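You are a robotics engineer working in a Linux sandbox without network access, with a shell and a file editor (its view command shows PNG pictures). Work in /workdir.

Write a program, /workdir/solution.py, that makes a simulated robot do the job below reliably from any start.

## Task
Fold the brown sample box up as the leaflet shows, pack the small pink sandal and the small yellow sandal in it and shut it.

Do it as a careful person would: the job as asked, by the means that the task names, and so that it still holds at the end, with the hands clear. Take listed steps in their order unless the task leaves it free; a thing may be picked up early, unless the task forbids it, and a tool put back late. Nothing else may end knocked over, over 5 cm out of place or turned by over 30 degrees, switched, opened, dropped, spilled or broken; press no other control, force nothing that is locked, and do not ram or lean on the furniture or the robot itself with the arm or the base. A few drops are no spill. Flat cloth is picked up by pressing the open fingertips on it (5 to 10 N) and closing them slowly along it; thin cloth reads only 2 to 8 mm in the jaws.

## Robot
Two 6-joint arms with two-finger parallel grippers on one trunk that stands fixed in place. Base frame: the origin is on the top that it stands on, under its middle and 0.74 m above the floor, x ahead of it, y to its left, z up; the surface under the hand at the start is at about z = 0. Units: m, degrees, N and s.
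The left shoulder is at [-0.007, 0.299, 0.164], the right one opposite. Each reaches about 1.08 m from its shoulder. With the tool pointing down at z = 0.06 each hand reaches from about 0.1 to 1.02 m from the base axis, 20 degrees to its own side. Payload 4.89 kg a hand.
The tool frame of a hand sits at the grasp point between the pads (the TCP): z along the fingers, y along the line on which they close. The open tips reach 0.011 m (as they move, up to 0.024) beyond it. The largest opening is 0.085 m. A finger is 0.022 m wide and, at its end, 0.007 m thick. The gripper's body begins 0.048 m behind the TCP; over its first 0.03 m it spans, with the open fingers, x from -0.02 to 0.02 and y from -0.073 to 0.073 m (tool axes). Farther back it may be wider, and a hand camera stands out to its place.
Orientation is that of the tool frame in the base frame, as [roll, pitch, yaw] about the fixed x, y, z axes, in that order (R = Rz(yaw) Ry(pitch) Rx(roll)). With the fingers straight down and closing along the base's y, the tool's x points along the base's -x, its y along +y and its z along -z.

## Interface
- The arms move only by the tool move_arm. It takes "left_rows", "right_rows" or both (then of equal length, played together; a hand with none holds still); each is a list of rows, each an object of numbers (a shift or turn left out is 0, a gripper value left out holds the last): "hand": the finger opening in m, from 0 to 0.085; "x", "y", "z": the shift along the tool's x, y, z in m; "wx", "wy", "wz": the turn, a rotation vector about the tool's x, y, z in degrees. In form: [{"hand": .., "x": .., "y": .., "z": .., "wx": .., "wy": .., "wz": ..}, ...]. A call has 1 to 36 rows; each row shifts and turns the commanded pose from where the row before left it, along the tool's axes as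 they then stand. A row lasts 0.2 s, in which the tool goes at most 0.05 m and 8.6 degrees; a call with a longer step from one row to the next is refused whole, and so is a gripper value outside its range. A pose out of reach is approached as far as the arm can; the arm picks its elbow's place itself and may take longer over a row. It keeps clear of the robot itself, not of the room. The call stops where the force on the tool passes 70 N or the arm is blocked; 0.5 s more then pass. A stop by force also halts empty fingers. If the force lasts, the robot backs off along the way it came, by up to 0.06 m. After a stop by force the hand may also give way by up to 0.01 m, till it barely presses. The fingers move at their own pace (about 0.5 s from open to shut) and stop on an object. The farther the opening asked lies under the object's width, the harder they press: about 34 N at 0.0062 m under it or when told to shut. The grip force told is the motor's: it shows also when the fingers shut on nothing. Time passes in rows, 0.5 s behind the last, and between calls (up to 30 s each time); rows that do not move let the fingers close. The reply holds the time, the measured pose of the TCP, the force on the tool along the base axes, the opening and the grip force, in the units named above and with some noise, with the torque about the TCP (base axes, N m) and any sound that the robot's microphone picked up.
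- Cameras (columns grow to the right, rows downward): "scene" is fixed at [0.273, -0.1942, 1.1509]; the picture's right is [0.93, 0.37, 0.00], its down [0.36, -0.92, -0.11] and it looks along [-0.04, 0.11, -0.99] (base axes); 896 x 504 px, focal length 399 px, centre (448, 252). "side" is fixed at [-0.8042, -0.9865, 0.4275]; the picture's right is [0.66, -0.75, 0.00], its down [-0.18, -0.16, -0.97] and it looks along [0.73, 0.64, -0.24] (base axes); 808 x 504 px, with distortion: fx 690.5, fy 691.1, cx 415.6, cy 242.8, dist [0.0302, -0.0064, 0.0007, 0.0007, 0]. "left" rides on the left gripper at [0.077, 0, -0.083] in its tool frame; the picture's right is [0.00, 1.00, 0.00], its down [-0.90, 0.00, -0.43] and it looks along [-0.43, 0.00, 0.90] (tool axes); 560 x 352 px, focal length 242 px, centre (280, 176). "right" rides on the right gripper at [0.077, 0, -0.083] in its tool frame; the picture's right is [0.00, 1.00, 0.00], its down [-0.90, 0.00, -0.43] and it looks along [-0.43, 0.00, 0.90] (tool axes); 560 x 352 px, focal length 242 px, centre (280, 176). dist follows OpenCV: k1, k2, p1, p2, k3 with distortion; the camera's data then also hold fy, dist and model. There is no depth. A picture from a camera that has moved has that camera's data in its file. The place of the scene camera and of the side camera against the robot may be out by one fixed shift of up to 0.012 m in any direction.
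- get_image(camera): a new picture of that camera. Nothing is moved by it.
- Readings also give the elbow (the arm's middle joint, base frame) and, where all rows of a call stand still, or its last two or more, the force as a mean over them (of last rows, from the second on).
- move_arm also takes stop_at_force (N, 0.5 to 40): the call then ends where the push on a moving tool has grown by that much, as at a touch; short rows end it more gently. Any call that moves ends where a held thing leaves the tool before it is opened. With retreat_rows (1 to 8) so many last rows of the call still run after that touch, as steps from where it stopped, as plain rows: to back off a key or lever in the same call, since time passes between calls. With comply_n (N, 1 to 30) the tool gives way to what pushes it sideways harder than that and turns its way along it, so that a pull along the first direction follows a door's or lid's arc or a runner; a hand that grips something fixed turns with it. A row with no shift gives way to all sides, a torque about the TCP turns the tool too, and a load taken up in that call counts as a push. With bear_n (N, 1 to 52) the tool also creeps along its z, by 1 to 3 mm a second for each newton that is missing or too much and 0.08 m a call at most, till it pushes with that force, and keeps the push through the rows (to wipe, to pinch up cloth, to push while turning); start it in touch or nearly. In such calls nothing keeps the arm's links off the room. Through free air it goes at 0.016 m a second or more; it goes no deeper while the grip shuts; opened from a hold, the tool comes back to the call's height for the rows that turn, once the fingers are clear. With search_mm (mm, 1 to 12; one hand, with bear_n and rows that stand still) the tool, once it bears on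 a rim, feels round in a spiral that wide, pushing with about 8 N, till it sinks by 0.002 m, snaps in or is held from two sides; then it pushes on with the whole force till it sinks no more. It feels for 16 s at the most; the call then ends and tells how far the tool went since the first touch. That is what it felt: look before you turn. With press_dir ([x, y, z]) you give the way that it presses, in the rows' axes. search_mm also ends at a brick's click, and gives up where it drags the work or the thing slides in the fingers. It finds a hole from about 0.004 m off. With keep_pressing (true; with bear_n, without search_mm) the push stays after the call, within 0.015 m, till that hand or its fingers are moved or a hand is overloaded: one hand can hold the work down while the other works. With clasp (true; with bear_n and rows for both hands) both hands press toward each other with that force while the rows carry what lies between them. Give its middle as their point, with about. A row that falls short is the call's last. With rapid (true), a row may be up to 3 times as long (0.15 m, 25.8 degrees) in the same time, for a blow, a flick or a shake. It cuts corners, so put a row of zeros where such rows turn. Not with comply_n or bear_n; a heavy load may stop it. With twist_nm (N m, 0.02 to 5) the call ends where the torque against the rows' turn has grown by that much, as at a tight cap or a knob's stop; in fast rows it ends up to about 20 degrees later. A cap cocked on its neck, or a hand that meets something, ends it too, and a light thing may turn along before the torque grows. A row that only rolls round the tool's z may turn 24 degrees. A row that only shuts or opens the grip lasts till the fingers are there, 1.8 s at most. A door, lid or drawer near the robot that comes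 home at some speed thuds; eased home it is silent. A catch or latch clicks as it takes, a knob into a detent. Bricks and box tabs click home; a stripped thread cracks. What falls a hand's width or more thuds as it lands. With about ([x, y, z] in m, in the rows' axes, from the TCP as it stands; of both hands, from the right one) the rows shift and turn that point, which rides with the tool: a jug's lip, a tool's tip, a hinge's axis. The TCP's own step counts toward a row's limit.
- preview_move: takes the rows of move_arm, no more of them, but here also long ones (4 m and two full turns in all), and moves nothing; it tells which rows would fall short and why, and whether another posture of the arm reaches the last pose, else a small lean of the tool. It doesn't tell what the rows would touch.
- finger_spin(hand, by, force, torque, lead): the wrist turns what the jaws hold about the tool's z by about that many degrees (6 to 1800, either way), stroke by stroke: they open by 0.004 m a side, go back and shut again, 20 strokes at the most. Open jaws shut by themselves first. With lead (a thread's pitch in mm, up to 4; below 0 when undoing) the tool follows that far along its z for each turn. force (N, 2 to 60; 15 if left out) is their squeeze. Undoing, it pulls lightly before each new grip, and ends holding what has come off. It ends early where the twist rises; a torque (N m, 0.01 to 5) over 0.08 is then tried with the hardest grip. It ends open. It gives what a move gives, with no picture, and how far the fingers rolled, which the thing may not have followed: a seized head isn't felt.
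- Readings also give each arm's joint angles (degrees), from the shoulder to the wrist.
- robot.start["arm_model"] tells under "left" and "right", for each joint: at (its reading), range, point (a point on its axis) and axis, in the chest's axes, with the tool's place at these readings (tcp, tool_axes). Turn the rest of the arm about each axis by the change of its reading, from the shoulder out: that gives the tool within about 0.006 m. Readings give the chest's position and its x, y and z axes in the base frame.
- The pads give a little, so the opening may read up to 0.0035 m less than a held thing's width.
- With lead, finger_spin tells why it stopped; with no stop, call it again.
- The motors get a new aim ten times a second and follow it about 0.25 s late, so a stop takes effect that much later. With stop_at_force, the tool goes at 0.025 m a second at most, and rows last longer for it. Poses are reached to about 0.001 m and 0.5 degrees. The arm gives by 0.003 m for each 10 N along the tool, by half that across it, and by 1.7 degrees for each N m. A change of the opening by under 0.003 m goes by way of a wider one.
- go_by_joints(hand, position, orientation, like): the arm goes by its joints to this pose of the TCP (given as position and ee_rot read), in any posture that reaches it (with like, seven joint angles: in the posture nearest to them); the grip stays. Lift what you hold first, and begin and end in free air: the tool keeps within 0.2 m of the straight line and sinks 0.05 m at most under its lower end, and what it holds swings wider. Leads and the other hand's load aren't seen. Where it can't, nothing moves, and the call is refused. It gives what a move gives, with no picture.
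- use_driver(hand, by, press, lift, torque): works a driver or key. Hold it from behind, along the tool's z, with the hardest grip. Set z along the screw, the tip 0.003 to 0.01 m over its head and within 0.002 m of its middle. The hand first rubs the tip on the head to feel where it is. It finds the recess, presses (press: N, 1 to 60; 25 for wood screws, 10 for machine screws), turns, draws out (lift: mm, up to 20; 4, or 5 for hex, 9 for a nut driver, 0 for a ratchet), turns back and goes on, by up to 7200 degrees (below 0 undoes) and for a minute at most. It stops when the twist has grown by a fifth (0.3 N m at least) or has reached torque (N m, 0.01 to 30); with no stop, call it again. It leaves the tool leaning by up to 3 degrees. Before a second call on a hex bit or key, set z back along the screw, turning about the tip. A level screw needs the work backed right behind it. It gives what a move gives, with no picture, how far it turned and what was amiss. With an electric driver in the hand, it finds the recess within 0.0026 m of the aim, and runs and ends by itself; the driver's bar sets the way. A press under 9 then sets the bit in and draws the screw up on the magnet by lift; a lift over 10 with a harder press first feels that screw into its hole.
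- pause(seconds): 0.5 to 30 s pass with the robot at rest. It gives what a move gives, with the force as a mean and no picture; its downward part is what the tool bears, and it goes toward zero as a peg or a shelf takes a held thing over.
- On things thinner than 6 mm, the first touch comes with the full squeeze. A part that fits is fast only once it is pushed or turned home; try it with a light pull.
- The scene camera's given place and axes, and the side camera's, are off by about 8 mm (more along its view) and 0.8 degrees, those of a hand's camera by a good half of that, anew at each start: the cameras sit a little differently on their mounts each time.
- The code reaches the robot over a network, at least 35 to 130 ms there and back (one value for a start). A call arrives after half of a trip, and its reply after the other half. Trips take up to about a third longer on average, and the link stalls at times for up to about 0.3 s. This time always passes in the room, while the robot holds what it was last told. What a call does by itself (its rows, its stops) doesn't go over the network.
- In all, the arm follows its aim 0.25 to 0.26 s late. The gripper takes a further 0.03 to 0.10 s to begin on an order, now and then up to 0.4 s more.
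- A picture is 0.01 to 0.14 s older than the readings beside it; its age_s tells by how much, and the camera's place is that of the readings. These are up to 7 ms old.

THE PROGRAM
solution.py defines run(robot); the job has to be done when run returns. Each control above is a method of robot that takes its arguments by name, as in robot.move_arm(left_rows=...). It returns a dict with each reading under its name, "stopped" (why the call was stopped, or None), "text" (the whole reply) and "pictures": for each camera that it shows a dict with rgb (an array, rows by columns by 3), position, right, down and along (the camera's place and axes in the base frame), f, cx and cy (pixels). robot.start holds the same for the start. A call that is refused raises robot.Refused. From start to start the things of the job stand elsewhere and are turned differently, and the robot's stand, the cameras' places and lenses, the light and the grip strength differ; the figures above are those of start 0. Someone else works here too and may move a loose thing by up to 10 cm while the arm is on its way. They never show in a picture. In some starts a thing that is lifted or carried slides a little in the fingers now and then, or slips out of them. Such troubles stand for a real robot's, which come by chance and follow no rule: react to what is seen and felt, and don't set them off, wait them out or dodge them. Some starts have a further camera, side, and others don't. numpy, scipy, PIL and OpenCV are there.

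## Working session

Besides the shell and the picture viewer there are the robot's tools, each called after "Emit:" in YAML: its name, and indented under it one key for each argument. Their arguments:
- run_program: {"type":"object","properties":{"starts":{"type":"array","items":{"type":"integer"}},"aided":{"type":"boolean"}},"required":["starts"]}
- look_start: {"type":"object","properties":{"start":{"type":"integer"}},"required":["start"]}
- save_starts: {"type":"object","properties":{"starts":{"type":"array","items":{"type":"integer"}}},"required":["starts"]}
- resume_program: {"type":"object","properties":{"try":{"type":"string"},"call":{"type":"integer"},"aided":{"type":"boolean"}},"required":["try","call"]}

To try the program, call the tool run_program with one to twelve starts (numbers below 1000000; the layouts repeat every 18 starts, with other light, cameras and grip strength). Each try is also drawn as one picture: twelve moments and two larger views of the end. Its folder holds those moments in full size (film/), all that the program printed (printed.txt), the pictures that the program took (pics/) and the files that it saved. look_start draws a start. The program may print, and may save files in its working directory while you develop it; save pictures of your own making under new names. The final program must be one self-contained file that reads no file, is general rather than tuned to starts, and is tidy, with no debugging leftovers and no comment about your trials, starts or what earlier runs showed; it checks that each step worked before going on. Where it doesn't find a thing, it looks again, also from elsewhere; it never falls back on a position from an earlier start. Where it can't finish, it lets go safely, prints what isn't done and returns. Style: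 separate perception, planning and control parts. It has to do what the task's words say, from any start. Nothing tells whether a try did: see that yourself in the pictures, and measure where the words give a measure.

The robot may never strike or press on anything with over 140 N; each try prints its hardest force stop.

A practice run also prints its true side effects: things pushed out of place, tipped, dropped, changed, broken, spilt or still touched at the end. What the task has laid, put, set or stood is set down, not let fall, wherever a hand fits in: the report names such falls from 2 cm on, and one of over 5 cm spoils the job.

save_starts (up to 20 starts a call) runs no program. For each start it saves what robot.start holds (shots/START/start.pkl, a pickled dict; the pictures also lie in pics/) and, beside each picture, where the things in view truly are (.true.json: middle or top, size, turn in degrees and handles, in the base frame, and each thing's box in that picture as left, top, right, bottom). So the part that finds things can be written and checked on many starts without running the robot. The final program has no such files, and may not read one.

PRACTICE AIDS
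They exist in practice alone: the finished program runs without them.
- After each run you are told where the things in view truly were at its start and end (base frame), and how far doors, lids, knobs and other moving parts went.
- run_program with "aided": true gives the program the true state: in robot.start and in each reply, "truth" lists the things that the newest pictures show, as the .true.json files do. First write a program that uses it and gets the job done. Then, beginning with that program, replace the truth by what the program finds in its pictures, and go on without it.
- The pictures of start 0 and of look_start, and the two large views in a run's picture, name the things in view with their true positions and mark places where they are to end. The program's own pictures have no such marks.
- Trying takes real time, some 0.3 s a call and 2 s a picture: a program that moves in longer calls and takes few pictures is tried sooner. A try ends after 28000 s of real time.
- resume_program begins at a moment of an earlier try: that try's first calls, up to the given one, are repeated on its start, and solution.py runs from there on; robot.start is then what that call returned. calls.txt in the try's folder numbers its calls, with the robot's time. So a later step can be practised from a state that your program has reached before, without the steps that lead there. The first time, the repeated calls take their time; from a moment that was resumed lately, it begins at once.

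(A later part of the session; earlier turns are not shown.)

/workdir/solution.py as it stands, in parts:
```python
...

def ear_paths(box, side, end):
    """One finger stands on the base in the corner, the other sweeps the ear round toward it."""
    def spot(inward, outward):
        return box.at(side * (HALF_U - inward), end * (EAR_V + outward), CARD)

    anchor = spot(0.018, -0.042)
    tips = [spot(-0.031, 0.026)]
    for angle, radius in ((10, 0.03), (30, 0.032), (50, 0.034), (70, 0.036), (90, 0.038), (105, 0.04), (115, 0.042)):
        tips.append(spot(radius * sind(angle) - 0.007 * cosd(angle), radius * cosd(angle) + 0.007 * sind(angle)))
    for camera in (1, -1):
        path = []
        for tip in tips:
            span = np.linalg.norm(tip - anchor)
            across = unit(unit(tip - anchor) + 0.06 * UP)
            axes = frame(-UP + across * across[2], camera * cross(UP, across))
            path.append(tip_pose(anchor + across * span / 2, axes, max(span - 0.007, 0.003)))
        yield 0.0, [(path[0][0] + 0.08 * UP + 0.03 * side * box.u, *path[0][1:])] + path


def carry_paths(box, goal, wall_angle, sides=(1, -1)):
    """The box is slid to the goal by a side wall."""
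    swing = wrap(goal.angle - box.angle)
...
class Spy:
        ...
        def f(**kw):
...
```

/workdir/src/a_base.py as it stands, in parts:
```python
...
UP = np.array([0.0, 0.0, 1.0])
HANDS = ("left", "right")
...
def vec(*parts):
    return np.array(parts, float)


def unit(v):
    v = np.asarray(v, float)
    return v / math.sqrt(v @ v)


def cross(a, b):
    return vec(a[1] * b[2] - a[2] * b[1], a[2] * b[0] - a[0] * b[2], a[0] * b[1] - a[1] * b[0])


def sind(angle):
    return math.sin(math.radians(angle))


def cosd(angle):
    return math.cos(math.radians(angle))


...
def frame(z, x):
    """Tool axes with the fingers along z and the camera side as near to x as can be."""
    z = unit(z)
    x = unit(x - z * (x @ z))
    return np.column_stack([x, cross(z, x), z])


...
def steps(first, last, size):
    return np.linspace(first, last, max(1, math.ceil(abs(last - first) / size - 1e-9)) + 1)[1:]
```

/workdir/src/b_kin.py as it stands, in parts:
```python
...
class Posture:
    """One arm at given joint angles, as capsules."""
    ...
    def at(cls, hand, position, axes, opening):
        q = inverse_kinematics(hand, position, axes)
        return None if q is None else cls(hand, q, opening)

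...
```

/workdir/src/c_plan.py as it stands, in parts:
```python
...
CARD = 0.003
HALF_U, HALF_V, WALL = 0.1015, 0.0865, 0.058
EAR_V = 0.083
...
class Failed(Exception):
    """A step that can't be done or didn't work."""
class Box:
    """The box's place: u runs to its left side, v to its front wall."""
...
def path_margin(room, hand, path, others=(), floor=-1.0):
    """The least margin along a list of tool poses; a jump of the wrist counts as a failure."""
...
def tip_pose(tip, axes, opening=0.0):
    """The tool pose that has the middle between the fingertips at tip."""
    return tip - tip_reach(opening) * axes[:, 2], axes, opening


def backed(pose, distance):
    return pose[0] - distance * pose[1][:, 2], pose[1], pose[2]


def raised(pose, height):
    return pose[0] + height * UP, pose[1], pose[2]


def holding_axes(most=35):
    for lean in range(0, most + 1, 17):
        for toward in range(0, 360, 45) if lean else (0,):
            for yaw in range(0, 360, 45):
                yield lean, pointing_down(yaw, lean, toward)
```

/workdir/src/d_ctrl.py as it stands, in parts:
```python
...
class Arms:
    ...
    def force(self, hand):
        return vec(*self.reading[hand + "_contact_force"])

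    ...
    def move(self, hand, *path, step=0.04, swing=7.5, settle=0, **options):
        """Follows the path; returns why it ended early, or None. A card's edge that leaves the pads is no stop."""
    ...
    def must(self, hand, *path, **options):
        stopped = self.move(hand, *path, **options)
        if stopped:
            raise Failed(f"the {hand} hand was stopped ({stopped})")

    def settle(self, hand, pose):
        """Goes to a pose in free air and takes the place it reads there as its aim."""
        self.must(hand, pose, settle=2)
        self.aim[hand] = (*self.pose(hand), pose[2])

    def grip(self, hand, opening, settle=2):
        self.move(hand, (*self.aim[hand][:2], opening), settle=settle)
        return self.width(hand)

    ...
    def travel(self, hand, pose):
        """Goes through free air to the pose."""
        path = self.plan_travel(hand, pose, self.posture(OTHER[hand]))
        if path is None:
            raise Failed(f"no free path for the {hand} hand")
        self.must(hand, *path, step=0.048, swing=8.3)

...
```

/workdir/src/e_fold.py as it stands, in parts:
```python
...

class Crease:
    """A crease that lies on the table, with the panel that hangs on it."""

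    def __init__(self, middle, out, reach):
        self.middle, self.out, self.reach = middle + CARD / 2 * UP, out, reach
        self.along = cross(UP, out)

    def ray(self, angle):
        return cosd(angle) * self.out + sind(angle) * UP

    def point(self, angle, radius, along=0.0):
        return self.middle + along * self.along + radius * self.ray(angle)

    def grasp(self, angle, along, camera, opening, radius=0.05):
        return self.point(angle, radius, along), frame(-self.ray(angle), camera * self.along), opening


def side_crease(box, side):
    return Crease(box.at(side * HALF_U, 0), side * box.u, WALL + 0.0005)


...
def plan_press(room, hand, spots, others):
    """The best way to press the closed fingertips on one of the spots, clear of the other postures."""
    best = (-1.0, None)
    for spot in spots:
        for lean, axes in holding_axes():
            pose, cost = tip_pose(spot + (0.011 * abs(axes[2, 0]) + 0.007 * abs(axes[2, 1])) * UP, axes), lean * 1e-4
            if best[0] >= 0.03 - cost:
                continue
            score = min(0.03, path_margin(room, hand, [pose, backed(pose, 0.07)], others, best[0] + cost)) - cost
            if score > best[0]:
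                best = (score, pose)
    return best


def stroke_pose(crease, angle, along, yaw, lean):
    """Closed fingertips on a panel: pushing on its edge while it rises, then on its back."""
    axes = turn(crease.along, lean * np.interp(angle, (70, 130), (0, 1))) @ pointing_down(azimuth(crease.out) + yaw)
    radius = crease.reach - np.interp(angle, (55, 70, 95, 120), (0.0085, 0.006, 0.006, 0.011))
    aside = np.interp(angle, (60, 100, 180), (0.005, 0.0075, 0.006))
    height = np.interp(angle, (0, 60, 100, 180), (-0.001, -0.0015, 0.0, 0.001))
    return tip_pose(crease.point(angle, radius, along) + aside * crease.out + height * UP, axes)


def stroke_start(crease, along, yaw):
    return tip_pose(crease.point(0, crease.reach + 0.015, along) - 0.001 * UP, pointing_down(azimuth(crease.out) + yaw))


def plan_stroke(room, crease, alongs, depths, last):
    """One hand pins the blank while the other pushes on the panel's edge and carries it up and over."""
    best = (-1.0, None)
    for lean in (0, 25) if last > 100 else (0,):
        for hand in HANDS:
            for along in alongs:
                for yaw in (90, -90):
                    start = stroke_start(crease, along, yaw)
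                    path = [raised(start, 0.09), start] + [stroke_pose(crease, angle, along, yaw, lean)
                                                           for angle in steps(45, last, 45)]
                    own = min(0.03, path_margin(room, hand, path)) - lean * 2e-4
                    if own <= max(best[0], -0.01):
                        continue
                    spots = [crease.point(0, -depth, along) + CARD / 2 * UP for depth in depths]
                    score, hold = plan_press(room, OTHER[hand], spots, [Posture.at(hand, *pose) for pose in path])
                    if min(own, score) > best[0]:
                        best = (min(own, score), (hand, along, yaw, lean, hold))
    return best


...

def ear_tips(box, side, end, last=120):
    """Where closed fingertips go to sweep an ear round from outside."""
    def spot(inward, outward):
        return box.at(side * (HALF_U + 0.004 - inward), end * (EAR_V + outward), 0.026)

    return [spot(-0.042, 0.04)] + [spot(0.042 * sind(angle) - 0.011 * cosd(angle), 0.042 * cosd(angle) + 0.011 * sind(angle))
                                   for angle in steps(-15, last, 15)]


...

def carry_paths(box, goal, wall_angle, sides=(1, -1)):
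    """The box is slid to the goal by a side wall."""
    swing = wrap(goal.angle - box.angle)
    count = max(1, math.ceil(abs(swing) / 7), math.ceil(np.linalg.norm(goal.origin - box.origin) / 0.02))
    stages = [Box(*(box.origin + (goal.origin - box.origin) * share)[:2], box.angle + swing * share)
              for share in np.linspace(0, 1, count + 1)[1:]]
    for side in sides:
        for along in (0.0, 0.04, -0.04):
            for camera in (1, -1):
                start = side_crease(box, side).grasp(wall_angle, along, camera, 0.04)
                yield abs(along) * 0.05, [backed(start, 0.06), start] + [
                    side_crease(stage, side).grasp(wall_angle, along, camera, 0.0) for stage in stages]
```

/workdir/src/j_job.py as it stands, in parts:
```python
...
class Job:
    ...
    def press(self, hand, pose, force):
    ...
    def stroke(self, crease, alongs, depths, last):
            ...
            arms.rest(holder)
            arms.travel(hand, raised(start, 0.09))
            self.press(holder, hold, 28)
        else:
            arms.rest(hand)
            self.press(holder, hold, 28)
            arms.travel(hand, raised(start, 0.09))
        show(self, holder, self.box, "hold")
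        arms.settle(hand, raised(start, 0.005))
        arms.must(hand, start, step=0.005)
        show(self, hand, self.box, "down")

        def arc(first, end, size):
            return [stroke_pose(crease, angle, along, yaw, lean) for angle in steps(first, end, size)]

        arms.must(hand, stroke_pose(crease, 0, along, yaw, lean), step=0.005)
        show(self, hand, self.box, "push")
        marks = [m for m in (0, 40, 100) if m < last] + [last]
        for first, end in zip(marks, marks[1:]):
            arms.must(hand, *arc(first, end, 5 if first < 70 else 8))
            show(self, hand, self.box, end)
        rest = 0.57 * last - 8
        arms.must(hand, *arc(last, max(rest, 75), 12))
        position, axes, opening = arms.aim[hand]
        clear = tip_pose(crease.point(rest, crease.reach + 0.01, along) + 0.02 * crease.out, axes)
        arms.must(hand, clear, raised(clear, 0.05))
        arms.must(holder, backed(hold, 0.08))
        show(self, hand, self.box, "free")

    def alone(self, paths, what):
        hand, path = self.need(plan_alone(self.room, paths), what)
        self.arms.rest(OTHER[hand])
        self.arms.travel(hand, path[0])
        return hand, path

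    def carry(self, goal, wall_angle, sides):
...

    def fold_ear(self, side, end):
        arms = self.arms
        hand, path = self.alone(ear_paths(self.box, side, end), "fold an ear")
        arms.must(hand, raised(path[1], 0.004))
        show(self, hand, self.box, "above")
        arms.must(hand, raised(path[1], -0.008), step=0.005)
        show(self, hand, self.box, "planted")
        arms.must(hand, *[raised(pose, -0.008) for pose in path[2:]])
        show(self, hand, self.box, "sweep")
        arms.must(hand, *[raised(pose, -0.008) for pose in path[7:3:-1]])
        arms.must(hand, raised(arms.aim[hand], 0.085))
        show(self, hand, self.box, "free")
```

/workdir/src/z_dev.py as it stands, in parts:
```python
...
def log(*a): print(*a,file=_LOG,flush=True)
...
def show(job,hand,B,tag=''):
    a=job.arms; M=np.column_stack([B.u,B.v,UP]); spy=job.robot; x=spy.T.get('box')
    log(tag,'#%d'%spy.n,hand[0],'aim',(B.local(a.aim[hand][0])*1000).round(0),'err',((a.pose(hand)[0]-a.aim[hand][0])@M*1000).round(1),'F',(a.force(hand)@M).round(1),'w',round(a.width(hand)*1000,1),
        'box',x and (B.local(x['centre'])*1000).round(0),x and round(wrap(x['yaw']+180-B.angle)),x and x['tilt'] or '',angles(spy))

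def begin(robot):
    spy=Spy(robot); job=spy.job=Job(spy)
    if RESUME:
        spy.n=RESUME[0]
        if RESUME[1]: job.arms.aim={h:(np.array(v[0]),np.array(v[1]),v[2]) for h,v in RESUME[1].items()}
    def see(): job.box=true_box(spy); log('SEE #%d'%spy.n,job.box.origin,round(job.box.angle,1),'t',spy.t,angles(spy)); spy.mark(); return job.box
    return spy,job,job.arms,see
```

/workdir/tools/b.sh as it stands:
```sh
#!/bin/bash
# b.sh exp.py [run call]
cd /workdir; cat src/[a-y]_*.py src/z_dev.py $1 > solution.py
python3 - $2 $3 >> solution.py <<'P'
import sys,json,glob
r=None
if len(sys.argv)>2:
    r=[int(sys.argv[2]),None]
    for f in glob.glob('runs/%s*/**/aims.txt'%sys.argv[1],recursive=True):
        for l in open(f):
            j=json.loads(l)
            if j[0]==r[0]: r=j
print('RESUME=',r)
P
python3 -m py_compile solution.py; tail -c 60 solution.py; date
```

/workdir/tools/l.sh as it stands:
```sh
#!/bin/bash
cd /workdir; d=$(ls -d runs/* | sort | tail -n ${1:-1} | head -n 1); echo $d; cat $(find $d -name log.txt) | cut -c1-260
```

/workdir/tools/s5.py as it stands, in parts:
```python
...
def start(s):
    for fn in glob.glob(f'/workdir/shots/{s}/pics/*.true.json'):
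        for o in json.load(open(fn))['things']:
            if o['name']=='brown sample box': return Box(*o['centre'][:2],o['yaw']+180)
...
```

```bash
cd /workdir; python3 - <<'P'
s=open('src/e_fold.py').read()
a=s.index('def ear_tips'); b=s.index('def carry_paths')
open('old/ear_pair.py','w').write(s[a:b])
s=s[:a]+'''def ear_paths(box, side, end):
    """One finger stands on the base in the corner, the other sweeps the ear round toward it."""
    def spot(inward, outward):
        return box.at(side * (HALF_U - inward), end * (EAR_V + outward), CARD)

    anchor = spot(0.018, -0.04)
    tips = [spot(-0.032, 0.028)]
    for angle, radius in ((10, 0.038), (30, 0.043), (50, 0.045), (70, 0.045), (90, 0.045), (105, 0.045), (117, 0.045)):
        tips.append(spot(radius * sind(angle) - 0.007 * cosd(angle), radius * cosd(angle) + 0.007 * sind(angle)))
    for camera in (1, -1):
        path = []
        for tip in tips:
            span = np.linalg.norm(tip - anchor)
            across = unit(unit(tip - anchor) + 0.13 * UP)
            axes = frame(-UP + across * across[2], camera * cross(UP, across))
            path.append(tip_pose(anchor + across * span / 2, axes, min(span - 0.007, 0.085)))
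        entry = (path[0][0] + 0.012 * side * box.u, *path[0][1:])
        yield 0.0, [raised(entry, 0.08), raised(entry, 0.04)] + path


'''+s[b:]
open('src/e_fold.py','w').write(s)
s=open('src/j_job.py').read()
a=s.index('    def fold_ear')
s=s[:a]+'''    def fold_ear(self, side, end):
        arms = self.arms
        hand, path = self.alone(ear_paths(self.box, side, end), "fold an ear")
        arms.must(hand, path[1], raised(path[2], 0.004))
        show(self, hand, self.box, "above")
        sweep = [raised(pose, -0.013) for pose in path[2:]]
        arms.must(hand, sweep[0], step=0.005)
        show(self, hand, self.box, "planted")
        arms.must(hand, *sweep[1:4])
        show(self, hand, self.box, "half")
        arms.must(hand, *sweep[4:])
        show(self, hand, self.box, "sweep")
        arms.must(hand, *sweep[-2:2:-1])
        arms.must(hand, raised(arms.aim[hand], 0.095))
        show(self, hand, self.box, "free")
'''
open('src/j_job.py','w').write(s)
P
cat > exp/fw.py <<'P'
def vz(box,v,z,elev,cam,w=0.0,u=0.0):
    ray=cosd(elev)*box.v+sind(elev)*UP
    return tip_pose(box.at(u,v,z),frame(-ray,cam*box.u),w)
def jaws(box,lo,up,cam,u=0.0):
    d=vec(*up)-vec(*lo); w=np.linalg.norm(d); elev=math.degrees(math.atan2(-d[0],d[1])); m=(vec(*up)+vec(*lo))/2
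    return vz(box,*m,elev,cam,min(w,0.085),u)
def front_paths(box,cam):
    pol=lambda a,r:(HALF_V+r*cosd(a),0.0015+r*sind(a))
    roll=[vz(box,*p,45,cam) for p in [(0.21,0.03),(0.195,0.009),(0.166,0.009),pol(15,0.075),pol(30,0.066),pol(45,0.056),pol(65,0.052),pol(80,0.052),pol(50,0.06),(0.17,0.055),(0.19,0.07)]]
    pts=[((0.215,0.03),(0.16,0.092)),((0.18,0.025),(0.125,0.088)),((0.15,0.028),(0.0915,0.088)),((0.132,0.022),(0.079,0.0755)),((0.12,0.022),(0.075,0.066)),((0.112,0.022),(0.073,0.056)),((0.103,0.022),(0.073,0.044)),((0.099,0.022),(0.076,0.034)),((0.096,0.022),(0.08,0.027))]
    pinch=[jaws(box,lo,up,cam) for lo,up in pts]
    pinch+=[vz(box,0.089,0.022,78,cam,0.006),vz(box,0.0835,0.02,90,cam,0.0)]
    return roll,pinch
def front(job,a,see):
    box=see(); h='left'
    best=(-1,)
    for cam in (-1,):
        roll,pinch=front_paths(box,cam); m=min(path_margin(job.room,h,roll),path_margin(job.room,h,pinch))
        s,hold=plan_press(job.room,'right',[box.at(u,v,CARD) for u in (0,0.04) for v in (-0.03,-0.07)],[Posture.at(h,*p) for p in roll[::3]+pinch[::2]])
        log(cam,m,s)
        if min(m,s)>best[0]: best=(min(m,s),roll,pinch,hold)
    _,roll,pinch,hold=best
    a.travel(h,backed(roll[0],0.06)); job.press('right',hold,30); show(job,'right',box,'hold')
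    for i in range(0,len(roll),3): a.must(h,*roll[i:i+3],step=0.012); show(job,h,box,'roll')
    for p in pinch:
        r=a.move(h,p,step=0.01); show(job,h,box,'pinch'); log(a.reading.get('sound'))
        if r: return
    a.must(h,p,settle=2); show(job,h,box,'pinch')
    a.grip(h,0.04); show(job,h,box,'open'); a.must(h,raised(a.aim[h],0.08)); a.must('right',backed(hold,0.08)); see()
P
cat exp/fw.py > exp/x3.py; cat >> exp/x3.py <<'P'
def run(robot):
    spy,job,a,see=begin(robot); box=see()
    for h in HANDS: a.must(h,raised(a.aim[h],0.08))
    job.stroke(side_crease(box,-1),(.07,),(.13,.175),153); box=see()
    for s,e in ((-1,-1),(1,-1),(-1,1)): job.fold_ear(s,e); box=see()
    job.carry(Box(0.18,-0.19,-5),90,(1,-1)); box=see()
    job.fold_ear(1,1); box=see()
    job.stroke(Crease(box.at(0,0.149),box.v,0.058),(0,),(0.17,0.21),95)
    front(job,a,see)
P
tools/b.sh exp/x3.py 021 31
```

```text
e-33, -6.821540506021745e-33, -0.9999999999999999]], 0.0]}]
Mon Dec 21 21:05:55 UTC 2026
```

Emit:
resume_program:
  try: "021_start4"
  call: 31
  aided: true

```text
start 4: the program crashed; ended at 78 s after 2 calls; force stops 0; side effects: none; picture: runs/026_start4/film.png
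truly, at the start (base frame, m): brown sample box middle [0.184, -0.26, 0.002], turned 173.0 degrees; small pink sandal middle [0.038, 0.195, 0.015], turned 5.0 degrees; brown sample box inside top [0.184, -0.262, 0.003], turned 173.0 degrees; small yellow sandal middle [0.106, 0.099, 0.015], turned -174.0 degrees; grey t-shirt middle [0.43, -0.019, 0.047]; folded teal t-shirt middle [0.467, -0.724, 0.029], turned -89.0 degrees; folded teal t-shirt middle [0.484, -0.719, 0.009], turned -91.0 degrees; brown sample box left front ear middle [0.327, -0.165, 0.002], turned to -0.0 degrees (shut 90.0, open 0.0); box leaflet middle [0.626, -0.286, 0.133], turned -88.0 degrees; jewel stud middle [0.438, 0.234, 0.022], turned 0.0 degrees; brown sample box left lid wing middle [0.274, -0.503, 0.002], turned to 0.0 degrees (shut 90.0, open 0.0); brown sample box inner wall middle [0.206, -0.082, 0.002], turned to -0.0 degrees (shut 90.0, open 0.0); brown sample box wall top middle [0.202, -0.113, 0.002], turned to -0.0 degrees (shut 90.0, open 0.0); brown sample box left side middle [0.314, -0.276, 0.002], turned to 0.0 degrees (shut 90.0, open 0.0); bent shank middle [0.257, 0.212, 0.035], turned 0.0 degrees; brown sample box left back ear middle [0.3, -0.388, 0.002], turned to 0.0 degrees (shut 90.0, open 0.0)
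truly, at the end (base frame, m): brown sample box middle [0.225, -0.135, 0.002], turned -168.0 degrees; small pink sandal middle [0.038, 0.195, 0.015], turned 5.0 degrees; brown sample box inside top [0.226, -0.137, 0.003], turned -168.0 degrees; small yellow sandal middle [0.106, 0.099, 0.015], turned -174.0 degrees; brown sample box left front ear middle [0.31, -0.002, 0.029], turned to -5.8 degrees (shut 90.0, open 0.0); brown sample box left side middle [0.331, -0.113, 0.03], turned to 77.0 degrees (shut 90.0, open 0.0); brown sample box right front ear middle [0.074, -0.052, 0.002], turned to 0.8 degrees (shut 90.0, open 0.0); brown sample box front wall middle [0.201, -0.022, 0.002], turned to 0.0 degrees (shut 90.0, open 0.0); brown sample box right side middle [0.097, -0.163, 0.002], turned to 0.1 degrees (shut 90.0, open 0.0); brown sample box wall top middle [0.194, 0.01, 0.002], turned to -0.0 degrees (shut 90.0, open 0.0); brown sample box inner wall middle [0.188, 0.041, 0.002], turned to -0.0 degrees (shut 90.0, open 0.0); grey t-shirt middle [0.43, -0.019, 0.047]; brown sample box left back ear middle [0.357, -0.222, 0.029], turned to -5.9 degrees (shut 90.0, open 0.0); brown sample box right back ear middle [0.121, -0.273, 0.002], turned to 0.1 degrees (shut 90.0, open 0.0); brown sample box back wall middle [0.249, -0.249, 0.002], turned to -0.0 degrees (shut 90.0, open 0.0); bent shank middle [0.257, 0.212, 0.035], turned 0.0 degrees
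truly, parts that move: brown sample box left front ear turns from 90 (shut) to 0 (open) degrees: -0 at the start, -5.8 to -0 on the way, -5.8 at the end; brown sample box left lid wing turns from 90 (shut) to 0 (open) degrees: 0 at the start, 0 to 0 on the way, 0 at the end; brown sample box inner wall turns from 90 (shut) to 0 (open) degrees: -0 at the start, -0 to -0 on the way, -0 at the end; brown sample box wall top turns from 90 (shut) to 0 (open) degrees: -0 at the start, -0 to -0 on the way, -0 at the end; brown sample box left side turns from 90 (shut) to 0 (open) degrees: 0 at the start, 0 to 77 on the way, 77 at the end; brown sample box left back ear turns from 90 (shut) to 0 (open) degrees: 0 at the start, -5.9 to 0 on the way, -5.9 at the end; brown sample box right front ear turns from 90 (shut) to 0 (open) degrees: 0.8 at the start, 0.8 to 0.8 on the way, 0.8 at the end; brown sample box front wall turns from 90 (shut) to 0 (open) degrees: 0 at the start, 0 to 0 on the way, 0 at the end
Traceback (most recent call last):
  File "solution.py", line 762, in run
    job.stroke(side_crease(box,-1),(.07,),(.13,.175),153); box=see()
    ~~~~~~~~~~^^^^^^^^^^^^^^^^^^^^^^^^^^^^^^^^^^^^^^^^^^^
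  File "solution.py", line 610, in stroke
    hand, along, yaw, lean, hold = self.need(plan_stroke(self.room, crease, alongs, depths, last), "fold a panel")
                                   ~~~~~~~~~^^^^^^^^^^^^^^^^^^^^^^^^^^^^^^^^^^^^^^^^^^^^^^^^^^^^^^^^^^^^^^^^^^^^^^
  File "solution.py", line 593, in need
    raise Failed(f"no room to {what}")
<run_path>.Failed: no room to fold a panel
```

```bash
cd /workdir; tools/l.sh | grep -v '^None' | cut -c1-200
```

```text
runs/026_start4
SEE #31 [ 0.225 -0.135  0.   ] 11.8 t 0 lbe=-6 lfe=-6 ls=77 rfe=1
```

```bash
cd /workdir; sed -i 's/(.07,),(.13,.175)/(-.07,),(.13,.175)/' exp/x3.py
python3 - <<'P'
s=open('tools/b.sh').read()
s=s.replace("print('RESUME=',r)","""print('RESUME=',r)
print('''_run=run
def run(robot):
    import traceback
    try: _run(robot)
    except Exception as e: log('EXC',repr(e)[:300],[f.lineno for f in traceback.extract_tb(e.__traceback__)],traceback.extract_tb(e.__traceback__)[-1].line)''')""").replace("tail -c 60 solution.py; ","")
open('tools/b.sh','w').write(s)
P
tools/b.sh exp/x3.py 021 31
```

```text
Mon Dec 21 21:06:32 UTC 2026
```

Emit:
resume_program:
  try: "021_start4"
  call: 31
  aided: true

```text
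start 4: the program ran to its end; ended at 193 s after 51 calls; force stops 0; side effects: none; picture: runs/027_start4/film.png
truly, at the start (base frame, m): brown sample box middle [0.184, -0.26, 0.002], turned 173.0 degrees; small pink sandal middle [0.038, 0.195, 0.015], turned 5.0 degrees; brown sample box inside top [0.184, -0.262, 0.003], turned 173.0 degrees; small yellow sandal middle [0.106, 0.099, 0.015], turned -174.0 degrees; grey t-shirt middle [0.43, -0.019, 0.047]; folded teal t-shirt middle [0.467, -0.724, 0.029], turned -89.0 degrees; folded teal t-shirt middle [0.484, -0.719, 0.009], turned -91.0 degrees; brown sample box left front ear middle [0.327, -0.165, 0.002], turned to -0.0 degrees (shut 90.0, open 0.0); box leaflet middle [0.626, -0.286, 0.133], turned -88.0 degrees; jewel stud middle [0.438, 0.234, 0.022], turned 0.0 degrees; brown sample box left lid wing middle [0.274, -0.503, 0.002], turned to 0.0 degrees (shut 90.0, open 0.0); brown sample box inner wall middle [0.206, -0.082, 0.002], turned to -0.0 degrees (shut 90.0, open 0.0); brown sample box wall top middle [0.202, -0.113, 0.002], turned to -0.0 degrees (shut 90.0, open 0.0); brown sample box left side middle [0.314, -0.276, 0.002], turned to 0.0 degrees (shut 90.0, open 0.0); bent shank middle [0.257, 0.212, 0.035], turned 0.0 degrees; brown sample box left back ear middle [0.3, -0.388, 0.002], turned to 0.0 degrees (shut 90.0, open 0.0)
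truly, at the end (base frame, m): brown sample box middle [0.252, -0.077, 0.002], turned 166.0 degrees; small pink sandal middle [0.038, 0.195, 0.015], turned 5.0 degrees; brown sample box inside top [0.252, -0.079, 0.003], turned 166.0 degrees; small yellow sandal middle [0.104, 0.119, 0.015], turned -155.0 degrees; brown sample box right back ear middle [0.099, -0.156, 0.002], turned to 0.4 degrees (shut 90.0, open 0.0); brown sample box right lid wing middle [0.082, -0.272, 0.002], turned to 0.4 degrees (shut 90.0, open 0.0); brown sample box right side middle [0.125, -0.046, 0.002], turned to 0.2 degrees (shut 90.0, open 0.0); brown sample box back wall middle [0.225, -0.19, 0.002], turned to -0.0 degrees (shut 90.0, open 0.0); brown sample box lid middle [0.199, -0.297, 0.002], turned to 0.0 degrees (shut 90.0, open 0.0); brown sample box left back ear middle [0.311, -0.196, 0.035], turned to 51.3 degrees (shut 90.0, open 0.0); brown sample box lid flap middle [0.174, -0.4, 0.002], turned to 0.0 degrees (shut 90.0, open 0.0); brown sample box right front ear middle [0.152, 0.063, 0.002], turned to 0.1 degrees (shut 90.0, open 0.0); brown sample box left side middle [0.357, -0.102, 0.03], turned to 78.1 degrees (shut 90.0, open 0.0); brown sample box left lid wing middle [0.315, -0.329, 0.002], turned to 0.2 degrees (shut 90.0, open 0.0); brown sample box front wall middle [0.279, 0.035, 0.002], turned to 0.0 degrees (shut 90.0, open 0.0); brown sample box wall top middle [0.287, 0.067, 0.002], turned to 0.1 degrees (shut 90.0, open 0.0)
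truly, parts that move: brown sample box left front ear turns from 90 (shut) to 0 (open) degrees: -0 at the start, -5.8 to -0 on the way, -3.2 at the end; brown sample box left lid wing turns from 90 (shut) to 0 (open) degrees: 0 at the start, 0 to 0.2 on the way, 0.2 at the end; brown sample box inner wall turns from 90 (shut) to 0 (open) degrees: -0 at the start, -0 to -0 on the way, 0 at the end; brown sample box wall top turns from 90 (shut) to 0 (open) degrees: -0 at the start, -0 to 0.1 on the way, 0.1 at the end; brown sample box left side turns from 90 (shut) to 0 (open) degrees: 0 at the start, 0 to 91.6 on the way, 78.1 at the end; brown sample box left back ear turns from 90 (shut) to 0 (open) degrees: 0 at the start, -5.9 to 105.4 on the way, 51.3 at the end; brown sample box right front ear turns from 90 (shut) to 0 (open) degrees: 0.8 at the start, -0 to 0.8 on the way, 0.1 at the end; brown sample box front wall turns from 90 (shut) to 0 (open) degrees: 0 at the start, 0 to 0.1 on the way, 0 at the end
```

```bash
cd /workdir; tools/l.sh | grep -v '^None' | cut -c1-200
```

```text
runs/027_start4
SEE #31 [ 0.225 -0.135  0.   ] 11.8 t 0 lbe=-6 lfe=-6 ls=77 rfe=1
hold #39 l aim [36. 59. 14.] err [ 1.1 -1.   9.5] F [-2.5  7.2 32. ] w 0.0 box [0. 0. 2.] 0  lbe=-6 lfe=-6 ls=77 rfe=1
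down #41 r aim [-175.   70.   25.] err [0.6 0.2 0.3] F [-0.2 -0.6  0.5] w 0.0 box [0. 0. 2.] 0  lbe=-6 lfe=-6 ls=77 rfe=1
push #42 r aim [-157.   70.   25.] err [-1. -0.  2.] F [-4.2 -0.6  9.3] w 0.0 box [0. 0. 2.] 0  lbe=-6 lfe=-6 ls=77 rfe=1
40 #43 r aim [-145.   70.   57.] err [ 0.6 -0.1 -0.5] F [-0.7  0.  -0.4] w 0.0 box [-0. -1.  2.] 0  lbe=-6 lfe=-6 ls=77 rfe=1
100 #44 r aim [-105.   70.   76.] err [-0.1 -0.2 -0.3] F [-0.2 -0.5 -0.6] w 0.0 box [-0. -1.  2.] 0  lbe=-6 lfe=-6 ls=77 rfe=1
153 #45 r aim [-76.  70.  46.] err [-0.1 -0.3 -0.1] F [0.  0.1 0. ] w 0.0 box [-0. -1.  2.] 0  lbe=-6 lfe=-6 ls=77 rfe=1
free #48 r aim [-136.   70.  143.] err [-0.2 -0.3  0.2] F [-0.6 -0.2  0.5] w 0.0 box [ 2. -2.  2.] 0  lbe=-6 lfe=-6 ls=77 rfe=1
SEE #48 [ 0.227 -0.137  0.   ] 11.7 t 103.8 lbe=-6 lfe=-6 ls=77 rfe=1
above #51 l aim [-107.  -75.   26.] err [ 0.2 -0.4 -0.1] F [-0.3 -0.4  0.5] w 77.2 box [0. 0. 2.] 0  lbe=-6 ls=77 rfe=1
planted #52 l aim [-107.  -75.    9.] err [ 0.5 -1.1  3. ] F [1.9 3.  8.6] w 79.2 box [-6. -8.  2.] 0  lbe=-6 ls=77 rfe=1
half #53 l aim [-78. -78.  12.] err [-0.5 -2.3  3.7] F [ 0.7 -0.4  7.1] w 70.9 box [6. 2. 2.] 8  lbe=-6 ls=76 rfe=1
sweep #54 l aim [-73. -54.  16.] err [ 1.  -5.6  7.8] F [ 1.  -7.3 16.7] w 31.6 box [ 7. 28.  2.] 11  lbe=-6 ls=76 rfe=1
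  NOTE #56 ['stopped in row 3 (left hand): the held thing left the tool; the commanded pose is now the measured one'] [([0.1654, -0.23, 0.0375], [-0.2, 0.8, -0.3], [-0.03, 0.0, 0.0])]
free #57 l aim [-78. -78. 107.] err [ 0.4  1.4 -1.8] F [ 0.3 -0.1  0.4] w 68.1 box [ 7. 18.  2.] 7  lbe=-6 ls=76 rfe=1
SEE #57 [ 0.23  -0.118  0.   ] 18.7 t 131.8 lbe=-6 ls=76 rfe=1
above #60 r aim [107. -75.  26.] err [ 1.3 -2.8 -3.3] F [0.1 0.5 0.8] w 78.0 box [0. 0. 2.] 0  lbe=-6 lfe=-6 ls=76
planted #61 r aim [107. -75.   9.] err [ 0.6 -2.3  2.3] F [-0.6  2.  14.5] w 80.6 box [ 4. -4.  2.] -1  lfe=-6 ls=84
half #62 r aim [ 78. -78.  12.] err [ 1.9 -3.6  2.6] F [ 3.5 -1.1 12.8] w 70.8 box [27. 23.  2.] -24  lbe=51 lfe=-5 ls=92
sweep #63 r aim [ 73. -54.  16.] err [ 1.1 -5.1  7.8] F [ -1.8 -10.7  30.3] w 30.0 box [39. 46.  2.] -32  lbe=105 lfe=-4 ls=80
  NOTE #65 ['stopped in row 3 (right hand): the held thing left the tool; the commanded pose is now the measured one'] [([0.3291, -0.1697, 0.0331], [0.5, -0.9, -0.1], [0.02, 0.0, 0.0])]
free #66 r aim [ 78. -78. 107.] err [-1.6 -0.5 -0.3] F [ 0.3 -0.4  0.3] w 68.1 box [37. 43.  2.] -30  lbe=52 lfe=-4 ls=78
SEE #66 [ 0.251 -0.066  0.   ] -10.8 t 155.5 lbe=52 lfe=-4 ls=78
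above #68 r aim [-107.   75.   26.] err [-0.4 -0.6 -1.6] F [-0.  -1.  -0.5] w 77.1 box [0. 0. 2.] 0  lbe=52 lfe=-4 ls=78 rfe=1
planted #69 r aim [-107.   75.    9.] err [ 0.7 -0.4  2.6] F [ 1.4 -3.7 10.4] w 80.5 box [-3.  7.  2.] 0  lbe=52 lfe=-4 ls=78
half #70 r aim [-78.  78.  12.] err [-1.6  0.7  2.3] F [-2.7  1.9  9.5] w 71.2 box [4. 2. 2.] -4  lbe=51 lfe=-4 ls=78
sweep #71 r aim [-73.  54.  16.] err [-0.3  4.   7.8] F [-1.5  8.7 21.1] w 31.6 box [  6. -15.   2.] -5  lbe=51 lfe=-2 ls=78
  NOTE #73 ['stopped in row 3 (right hand): the held thing left the tool; the commanded pose is now the measured one'] [([0.1887, 0.025, 0.0344], [0.1, -0.7, 0.5], [0.06, -0.04, 0.02])]
free #74 r aim [-78.  78. 107.] err [ 0.3 -0.8 -1.3] F [ 0.6  0.1 -0.5] w 68.3 box [  3. -11.   2.] -3  lbe=51 lfe=-3 ls=78
SEE #74 [ 0.252 -0.077  0.   ] -13.8 t 173.7 lbe=51 lfe=-3 ls=78
at #78 l aim [-102.   -0.   52.] err [ 0.4 -0.5  0.2] F [-0.1  0.3  0.1] w 40.0 box [0. 0. 2.] 0  lbe=51 lfe=-3 ls=78
shut #79 l aim [-102.   -0.   52.] err [ 0.4 -0.5  0.3] F [-0.2 -0.5 -0.2] w 0.0 box [0. 0. 2.] 0  lbe=51 lfe=-3 ls=78
there #80 l aim [-102.   -0.   52.] err [-1.2  0.4  0.8] F [-0.5  0.8  0.4] w 0.0 box [ 62. 119.   2.] -9  lbe=51 ls=78
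free #82 l aim [-102.   -0.  122.] err [-0.   0.4  1.2] F [ 0.6 -0.4  0.1] w 40.2 box [ 62. 119.   2.] -9  lbe=51 ls=78
SEE #82 [ 0.252 -0.077  0.   ] -13.5 t 193.4 lbe=51 ls=78
EXC Failed('no room to fold an ear') [772, 765, 663, 643, 593] raise Failed(f"no room to {what}")
```

```bash
cd /workdir; ls runs/*/pics | head -40; ls runs/00*/*.png runs/01[0-4]*/*.png | head -40
```

```text
runs/002_start0/pics:
000_left.json
000_left.png
000_right.json
000_right.png
000_scene.json
000_scene.png
000_side.json
000_side.png
002_right.json
002_right.png
004_right.json
004_right.png
007_right.json
007_right.png

runs/003_start0/pics:
000_left.json
000_left.png
000_right.json
000_right.png
000_scene.json
000_scene.png
000_side.json
000_side.png
005_right.json
005_right.png
007_right.json
007_right.png
009_right.json
009_right.png
011_right.json
011_right.png
015_left.json
015_left.png
018_left.json
018_left.png
020_left.json
020_left.png
022_left.json
runs/002_start0/film.png
runs/003_start0/film.png
runs/004_start0/film.png
runs/005_start2/film.png
runs/006_start2/film.png
runs/007_start2/film.png
runs/008_start2/film.png
runs/009_start2/film.png
runs/010_start2/film.png
runs/011_start2/film.png
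runs/012_start2/film.png
runs/013_start2/film.png
runs/014_start2/film.png
```

View /workdir/v/a.jpg

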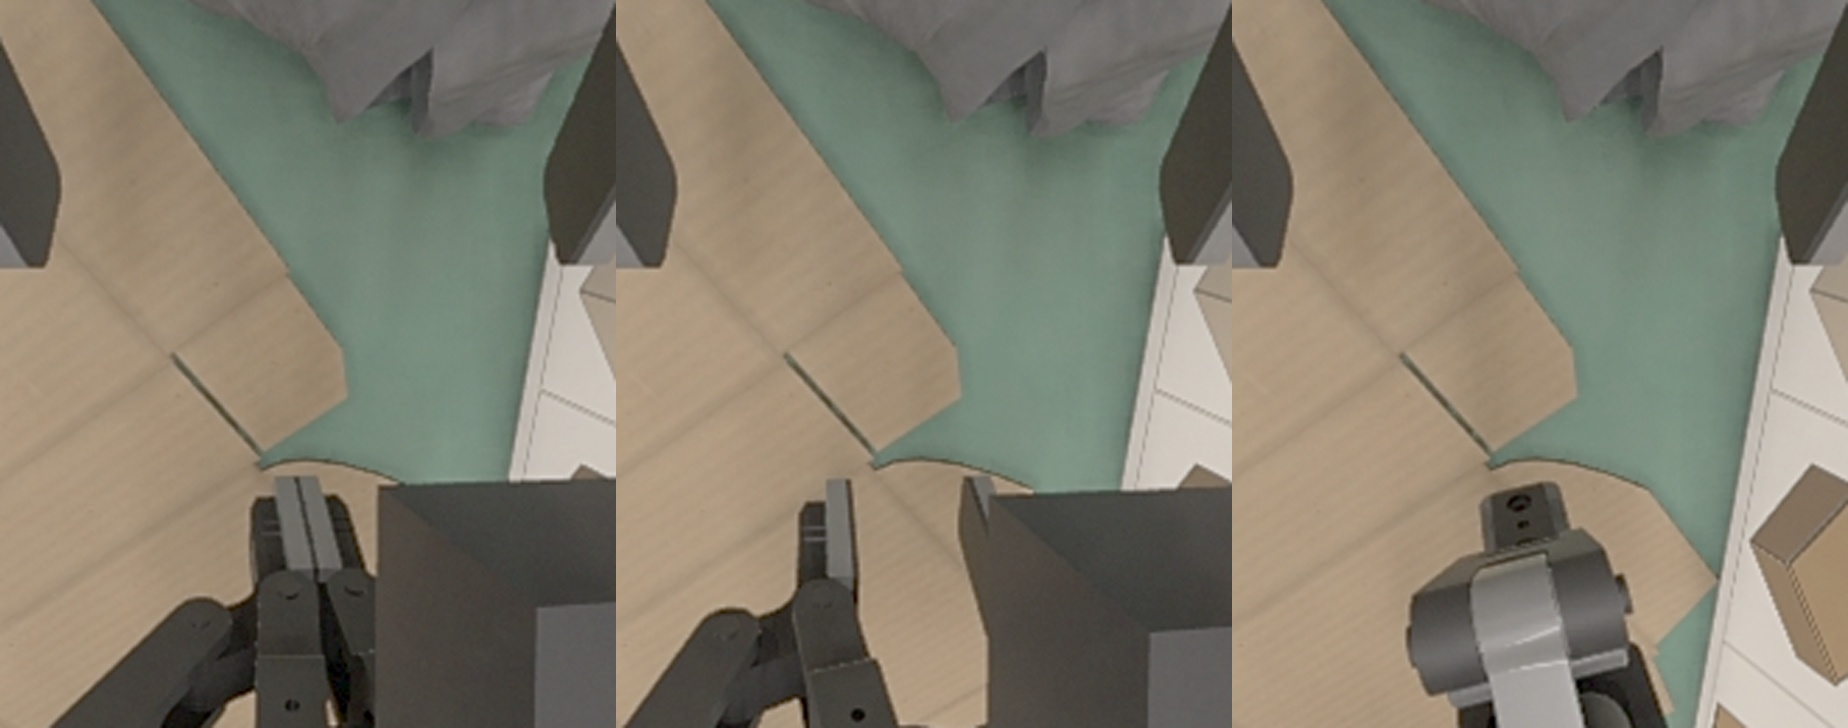

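```bash
cd /workdir; python3 -c "
import cv2,numpy as np
I=[cv2.imread('runs/002_start0/pics/%s_right.png'%k) for k in ('002','004','007','000')]
cv2.imwrite('v/a.jpg',cv2.resize(np.vstack([np.hstack(I[:2]),np.hstack(I[2:])]),None,fx=1.4,fy=1.4,interpolation=cv2.INTER_CUBIC))"
```

```text
(no output)
```

View /workdir/v/a.jpg

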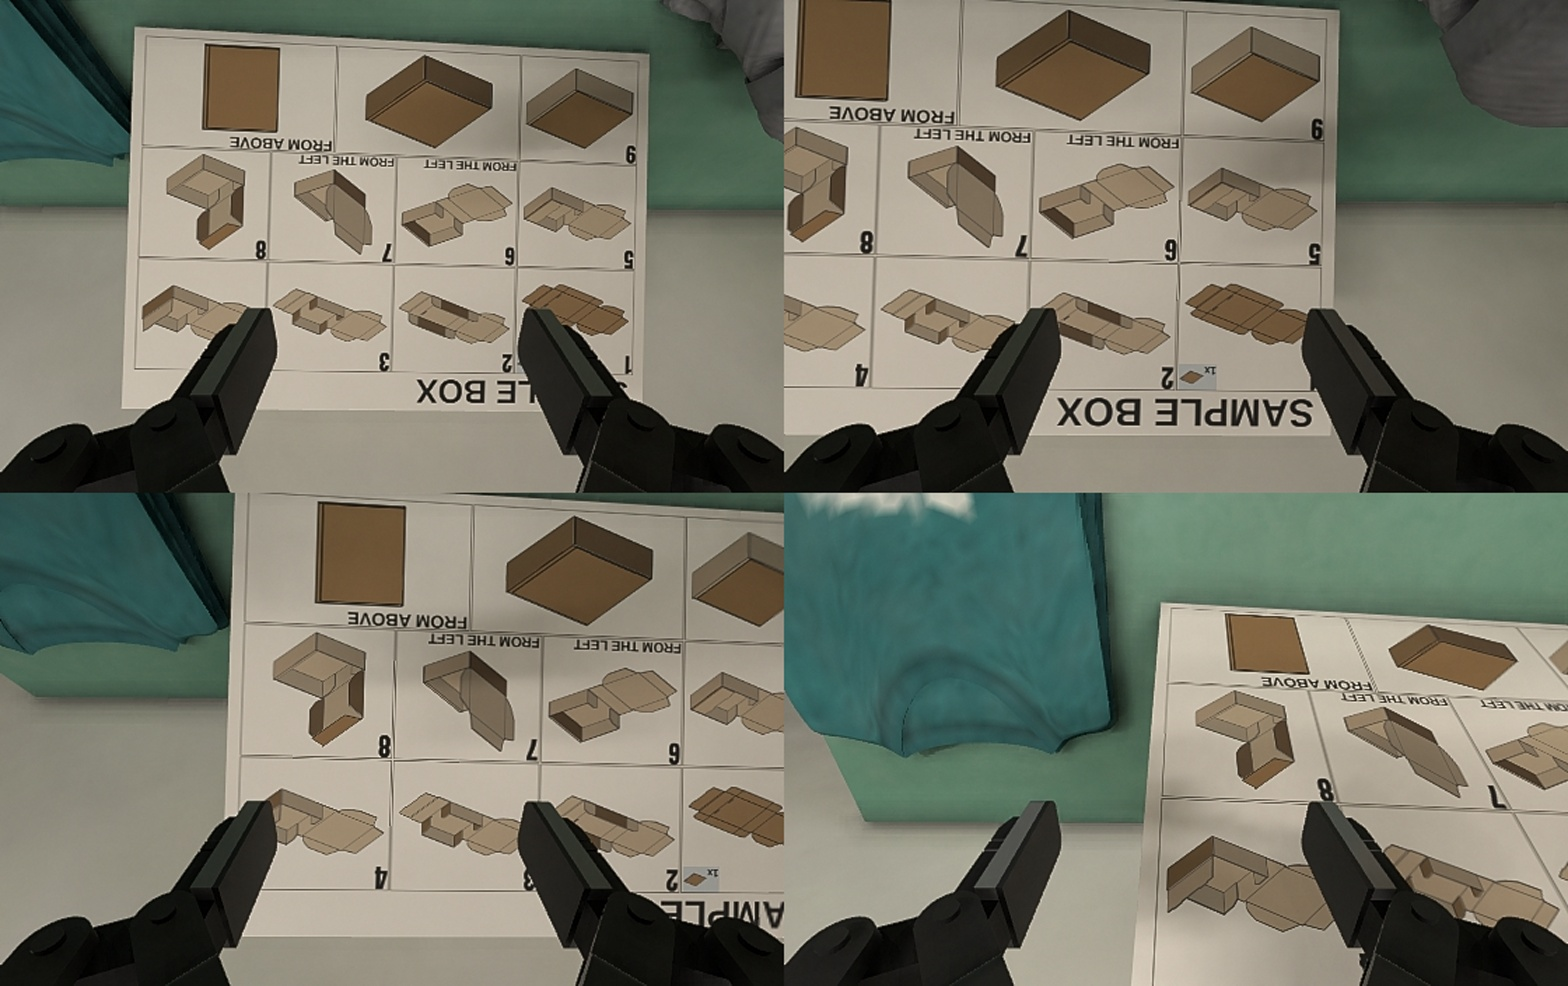

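```bash
cd /workdir; python3 - <<'P'
s=open('src/e_fold.py').read()
s=s.replace("(-0.001, -0.0015, 0.0, 0.001)","(-0.0027, -0.0015, 0.0, 0.001)").replace("crease.reach + 0.015, along) - 0.001 * UP","crease.reach + 0.015, along) - 0.0027 * UP")
s=s.replace("0.13 * UP","0.06 * UP").replace("spot(0.018, -0.04)","spot(0.018, -0.042)").replace("spot(-0.032, 0.028)","spot(-0.031, 0.026)")
s=s.replace("((10, 0.038), (30, 0.043), (50, 0.045), (70, 0.045), (90, 0.045), (105, 0.045), (117, 0.045))","((10, 0.032), (30, 0.035), (50, 0.038), (70, 0.04), (90, 0.042), (105, 0.043), (115, 0.043))")
s=s.replace('''    for spot in spots:
        for lean, axes in holding_axes():
''','''    for lean, axes in holding_axes():
        if best[0] >= ENOUGH:
            break
        for spot in spots:
''')
s=s.replace("if own <= max(best[0], -0.01):\n                        continue\n                    spots","if own <= max(best[0], -0.01) or best[0] >= ENOUGH:\n                        continue\n                    spots")
s=s.replace("class Crease:","ENOUGH = 0.016\n\n\nclass Crease:")
open('src/e_fold.py','w').write(s)
s=open('src/j_job.py').read()
s=s.replace("raised(pose, -0.013)","raised(pose, -0.005)")
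s=s.replace('''        arms.must(hand, *sweep[1:4])
        show(self, hand, self.box, "half")
        arms.must(hand, *sweep[4:])
''','''        arms.must(hand, *sweep[1:])
''')
a=s.index("        arms.settle(hand, raised(start"); b=s.index("        marks = ")
s=s[:a]+'''
        def arc(first, end, size):
            return [stroke_pose(crease, angle, along, yaw, lean) for angle in steps(first, end, size)]

        for attempt in range(6):
            arms.settle(hand, raised(start, 0.006))
            deeper = -0.0004 * attempt
            stopped = arms.move(hand, raised(start, deeper), raised(stroke_pose(crease, 0, along, yaw, lean), deeper),
                                *arc(0, 10, 5), step=0.007)
            show(self, hand, self.box, "push")
            if not stopped and arms.force(hand) @ crease.out > 6:
                break
            arms.move(hand, raised((arms.aim[hand][0] + 0.012 * crease.out, *start[1:]), 0.006))
        else:
            raise Failed("the fingertips don't catch the panel's edge")
'''+s[b:]
s=s.replace("marks = [m for m in (0, 40, 100) if m < last]","marks = [m for m in (10, 70) if m < last]")
open('src/j_job.py','w').write(s)
P
tools/b.sh exp/x3.py 021 31
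```

```text
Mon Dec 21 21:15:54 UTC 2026
```

Emit:
resume_program:
  try: "021_start4"
  call: 31
  aided: true

```text
start 4: the program ran to its end; ended at 145 s after 31 calls; force stops 0; side effects: none; picture: runs/028_start4/film.png
truly, at the start (base frame, m): brown sample box middle [0.184, -0.26, 0.002], turned 173.0 degrees; small pink sandal middle [0.038, 0.195, 0.015], turned 5.0 degrees; brown sample box inside top [0.184, -0.262, 0.003], turned 173.0 degrees; small yellow sandal middle [0.106, 0.099, 0.015], turned -174.0 degrees; grey t-shirt middle [0.43, -0.019, 0.047]; folded teal t-shirt middle [0.467, -0.724, 0.029], turned -89.0 degrees; folded teal t-shirt middle [0.484, -0.719, 0.009], turned -91.0 degrees; brown sample box left front ear middle [0.327, -0.165, 0.002], turned to -0.0 degrees (shut 90.0, open 0.0); box leaflet middle [0.626, -0.286, 0.133], turned -88.0 degrees; jewel stud middle [0.438, 0.234, 0.022], turned 0.0 degrees; brown sample box left lid wing middle [0.274, -0.503, 0.002], turned to 0.0 degrees (shut 90.0, open 0.0); brown sample box inner wall middle [0.206, -0.082, 0.002], turned to -0.0 degrees (shut 90.0, open 0.0); brown sample box wall top middle [0.202, -0.113, 0.002], turned to -0.0 degrees (shut 90.0, open 0.0); brown sample box left side middle [0.314, -0.276, 0.002], turned to 0.0 degrees (shut 90.0, open 0.0); bent shank middle [0.257, 0.212, 0.035], turned 0.0 degrees; brown sample box left back ear middle [0.3, -0.388, 0.002], turned to 0.0 degrees (shut 90.0, open 0.0)
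truly, at the end (base frame, m): brown sample box middle [0.23, -0.112, 0.002], turned -167.0 degrees; small pink sandal middle [0.038, 0.195, 0.015], turned 5.0 degrees; brown sample box inside top [0.23, -0.113, 0.003], turned -167.0 degrees; small yellow sandal middle [0.106, 0.1, 0.015], turned -173.0 degrees; brown sample box left back ear middle [0.338, -0.191, 0.036], turned to 53.8 degrees (shut 90.0, open 0.0); brown sample box left side middle [0.338, -0.087, 0.029], turned to 72.0 degrees (shut 90.0, open 0.0); brown sample box back wall middle [0.255, -0.225, 0.002], turned to 0.0 degrees (shut 90.0, open 0.0); brown sample box left lid wing middle [0.397, -0.31, 0.002], turned to 0.0 degrees (shut 90.0, open 0.0); brown sample box lid middle [0.279, -0.332, 0.002], turned to -0.0 degrees (shut 90.0, open 0.0); grey t-shirt middle [0.43, -0.019, 0.047]; brown sample box left front ear middle [0.316, 0.023, 0.028], turned to -5.8 degrees (shut 90.0, open 0.0); brown sample box right back ear middle [0.127, -0.25, 0.002], turned to 0.3 degrees (shut 90.0, open 0.0); brown sample box front wall middle [0.205, 0.001, 0.002], turned to 0.0 degrees (shut 90.0, open 0.0); brown sample box right side middle [0.102, -0.14, 0.002], turned to 0.2 degrees (shut 90.0, open 0.0); brown sample box right lid wing middle [0.163, -0.362, 0.002], turned to 0.4 degrees (shut 90.0, open 0.0); right footbed middle [0.311, 0.294, 0.033], turned 0.0 degrees
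truly, parts that move: brown sample box left front ear turns from 90 (shut) to 0 (open) degrees: -0 at the start, -5.8 to -0 on the way, -5.8 at the end; brown sample box left lid wing turns from 90 (shut) to 0 (open) degrees: 0 at the start, 0 to 0.1 on the way, 0 at the end; brown sample box inner wall turns from 90 (shut) to 0 (open) degrees: -0 at the start, -0 to -0 on the way, -0 at the end; brown sample box wall top turns from 90 (shut) to 0 (open) degrees: -0 at the start, -0 to -0 on the way, 0 at the end; brown sample box left side turns from 90 (shut) to 0 (open) degrees: 0 at the start, 0 to 82 on the way, 72 at the end; brown sample box left back ear turns from 90 (shut) to 0 (open) degrees: 0 at the start, -5.9 to 113.3 on the way, 53.8 at the end; brown sample box right front ear turns from 90 (shut) to 0 (open) degrees: 0.8 at the start, 0.8 to 0.8 on the way, 0.8 at the end; brown sample box front wall turns from 90 (shut) to 0 (open) degrees: 0 at the start, 0 to 0.1 on the way, 0 at the end
```

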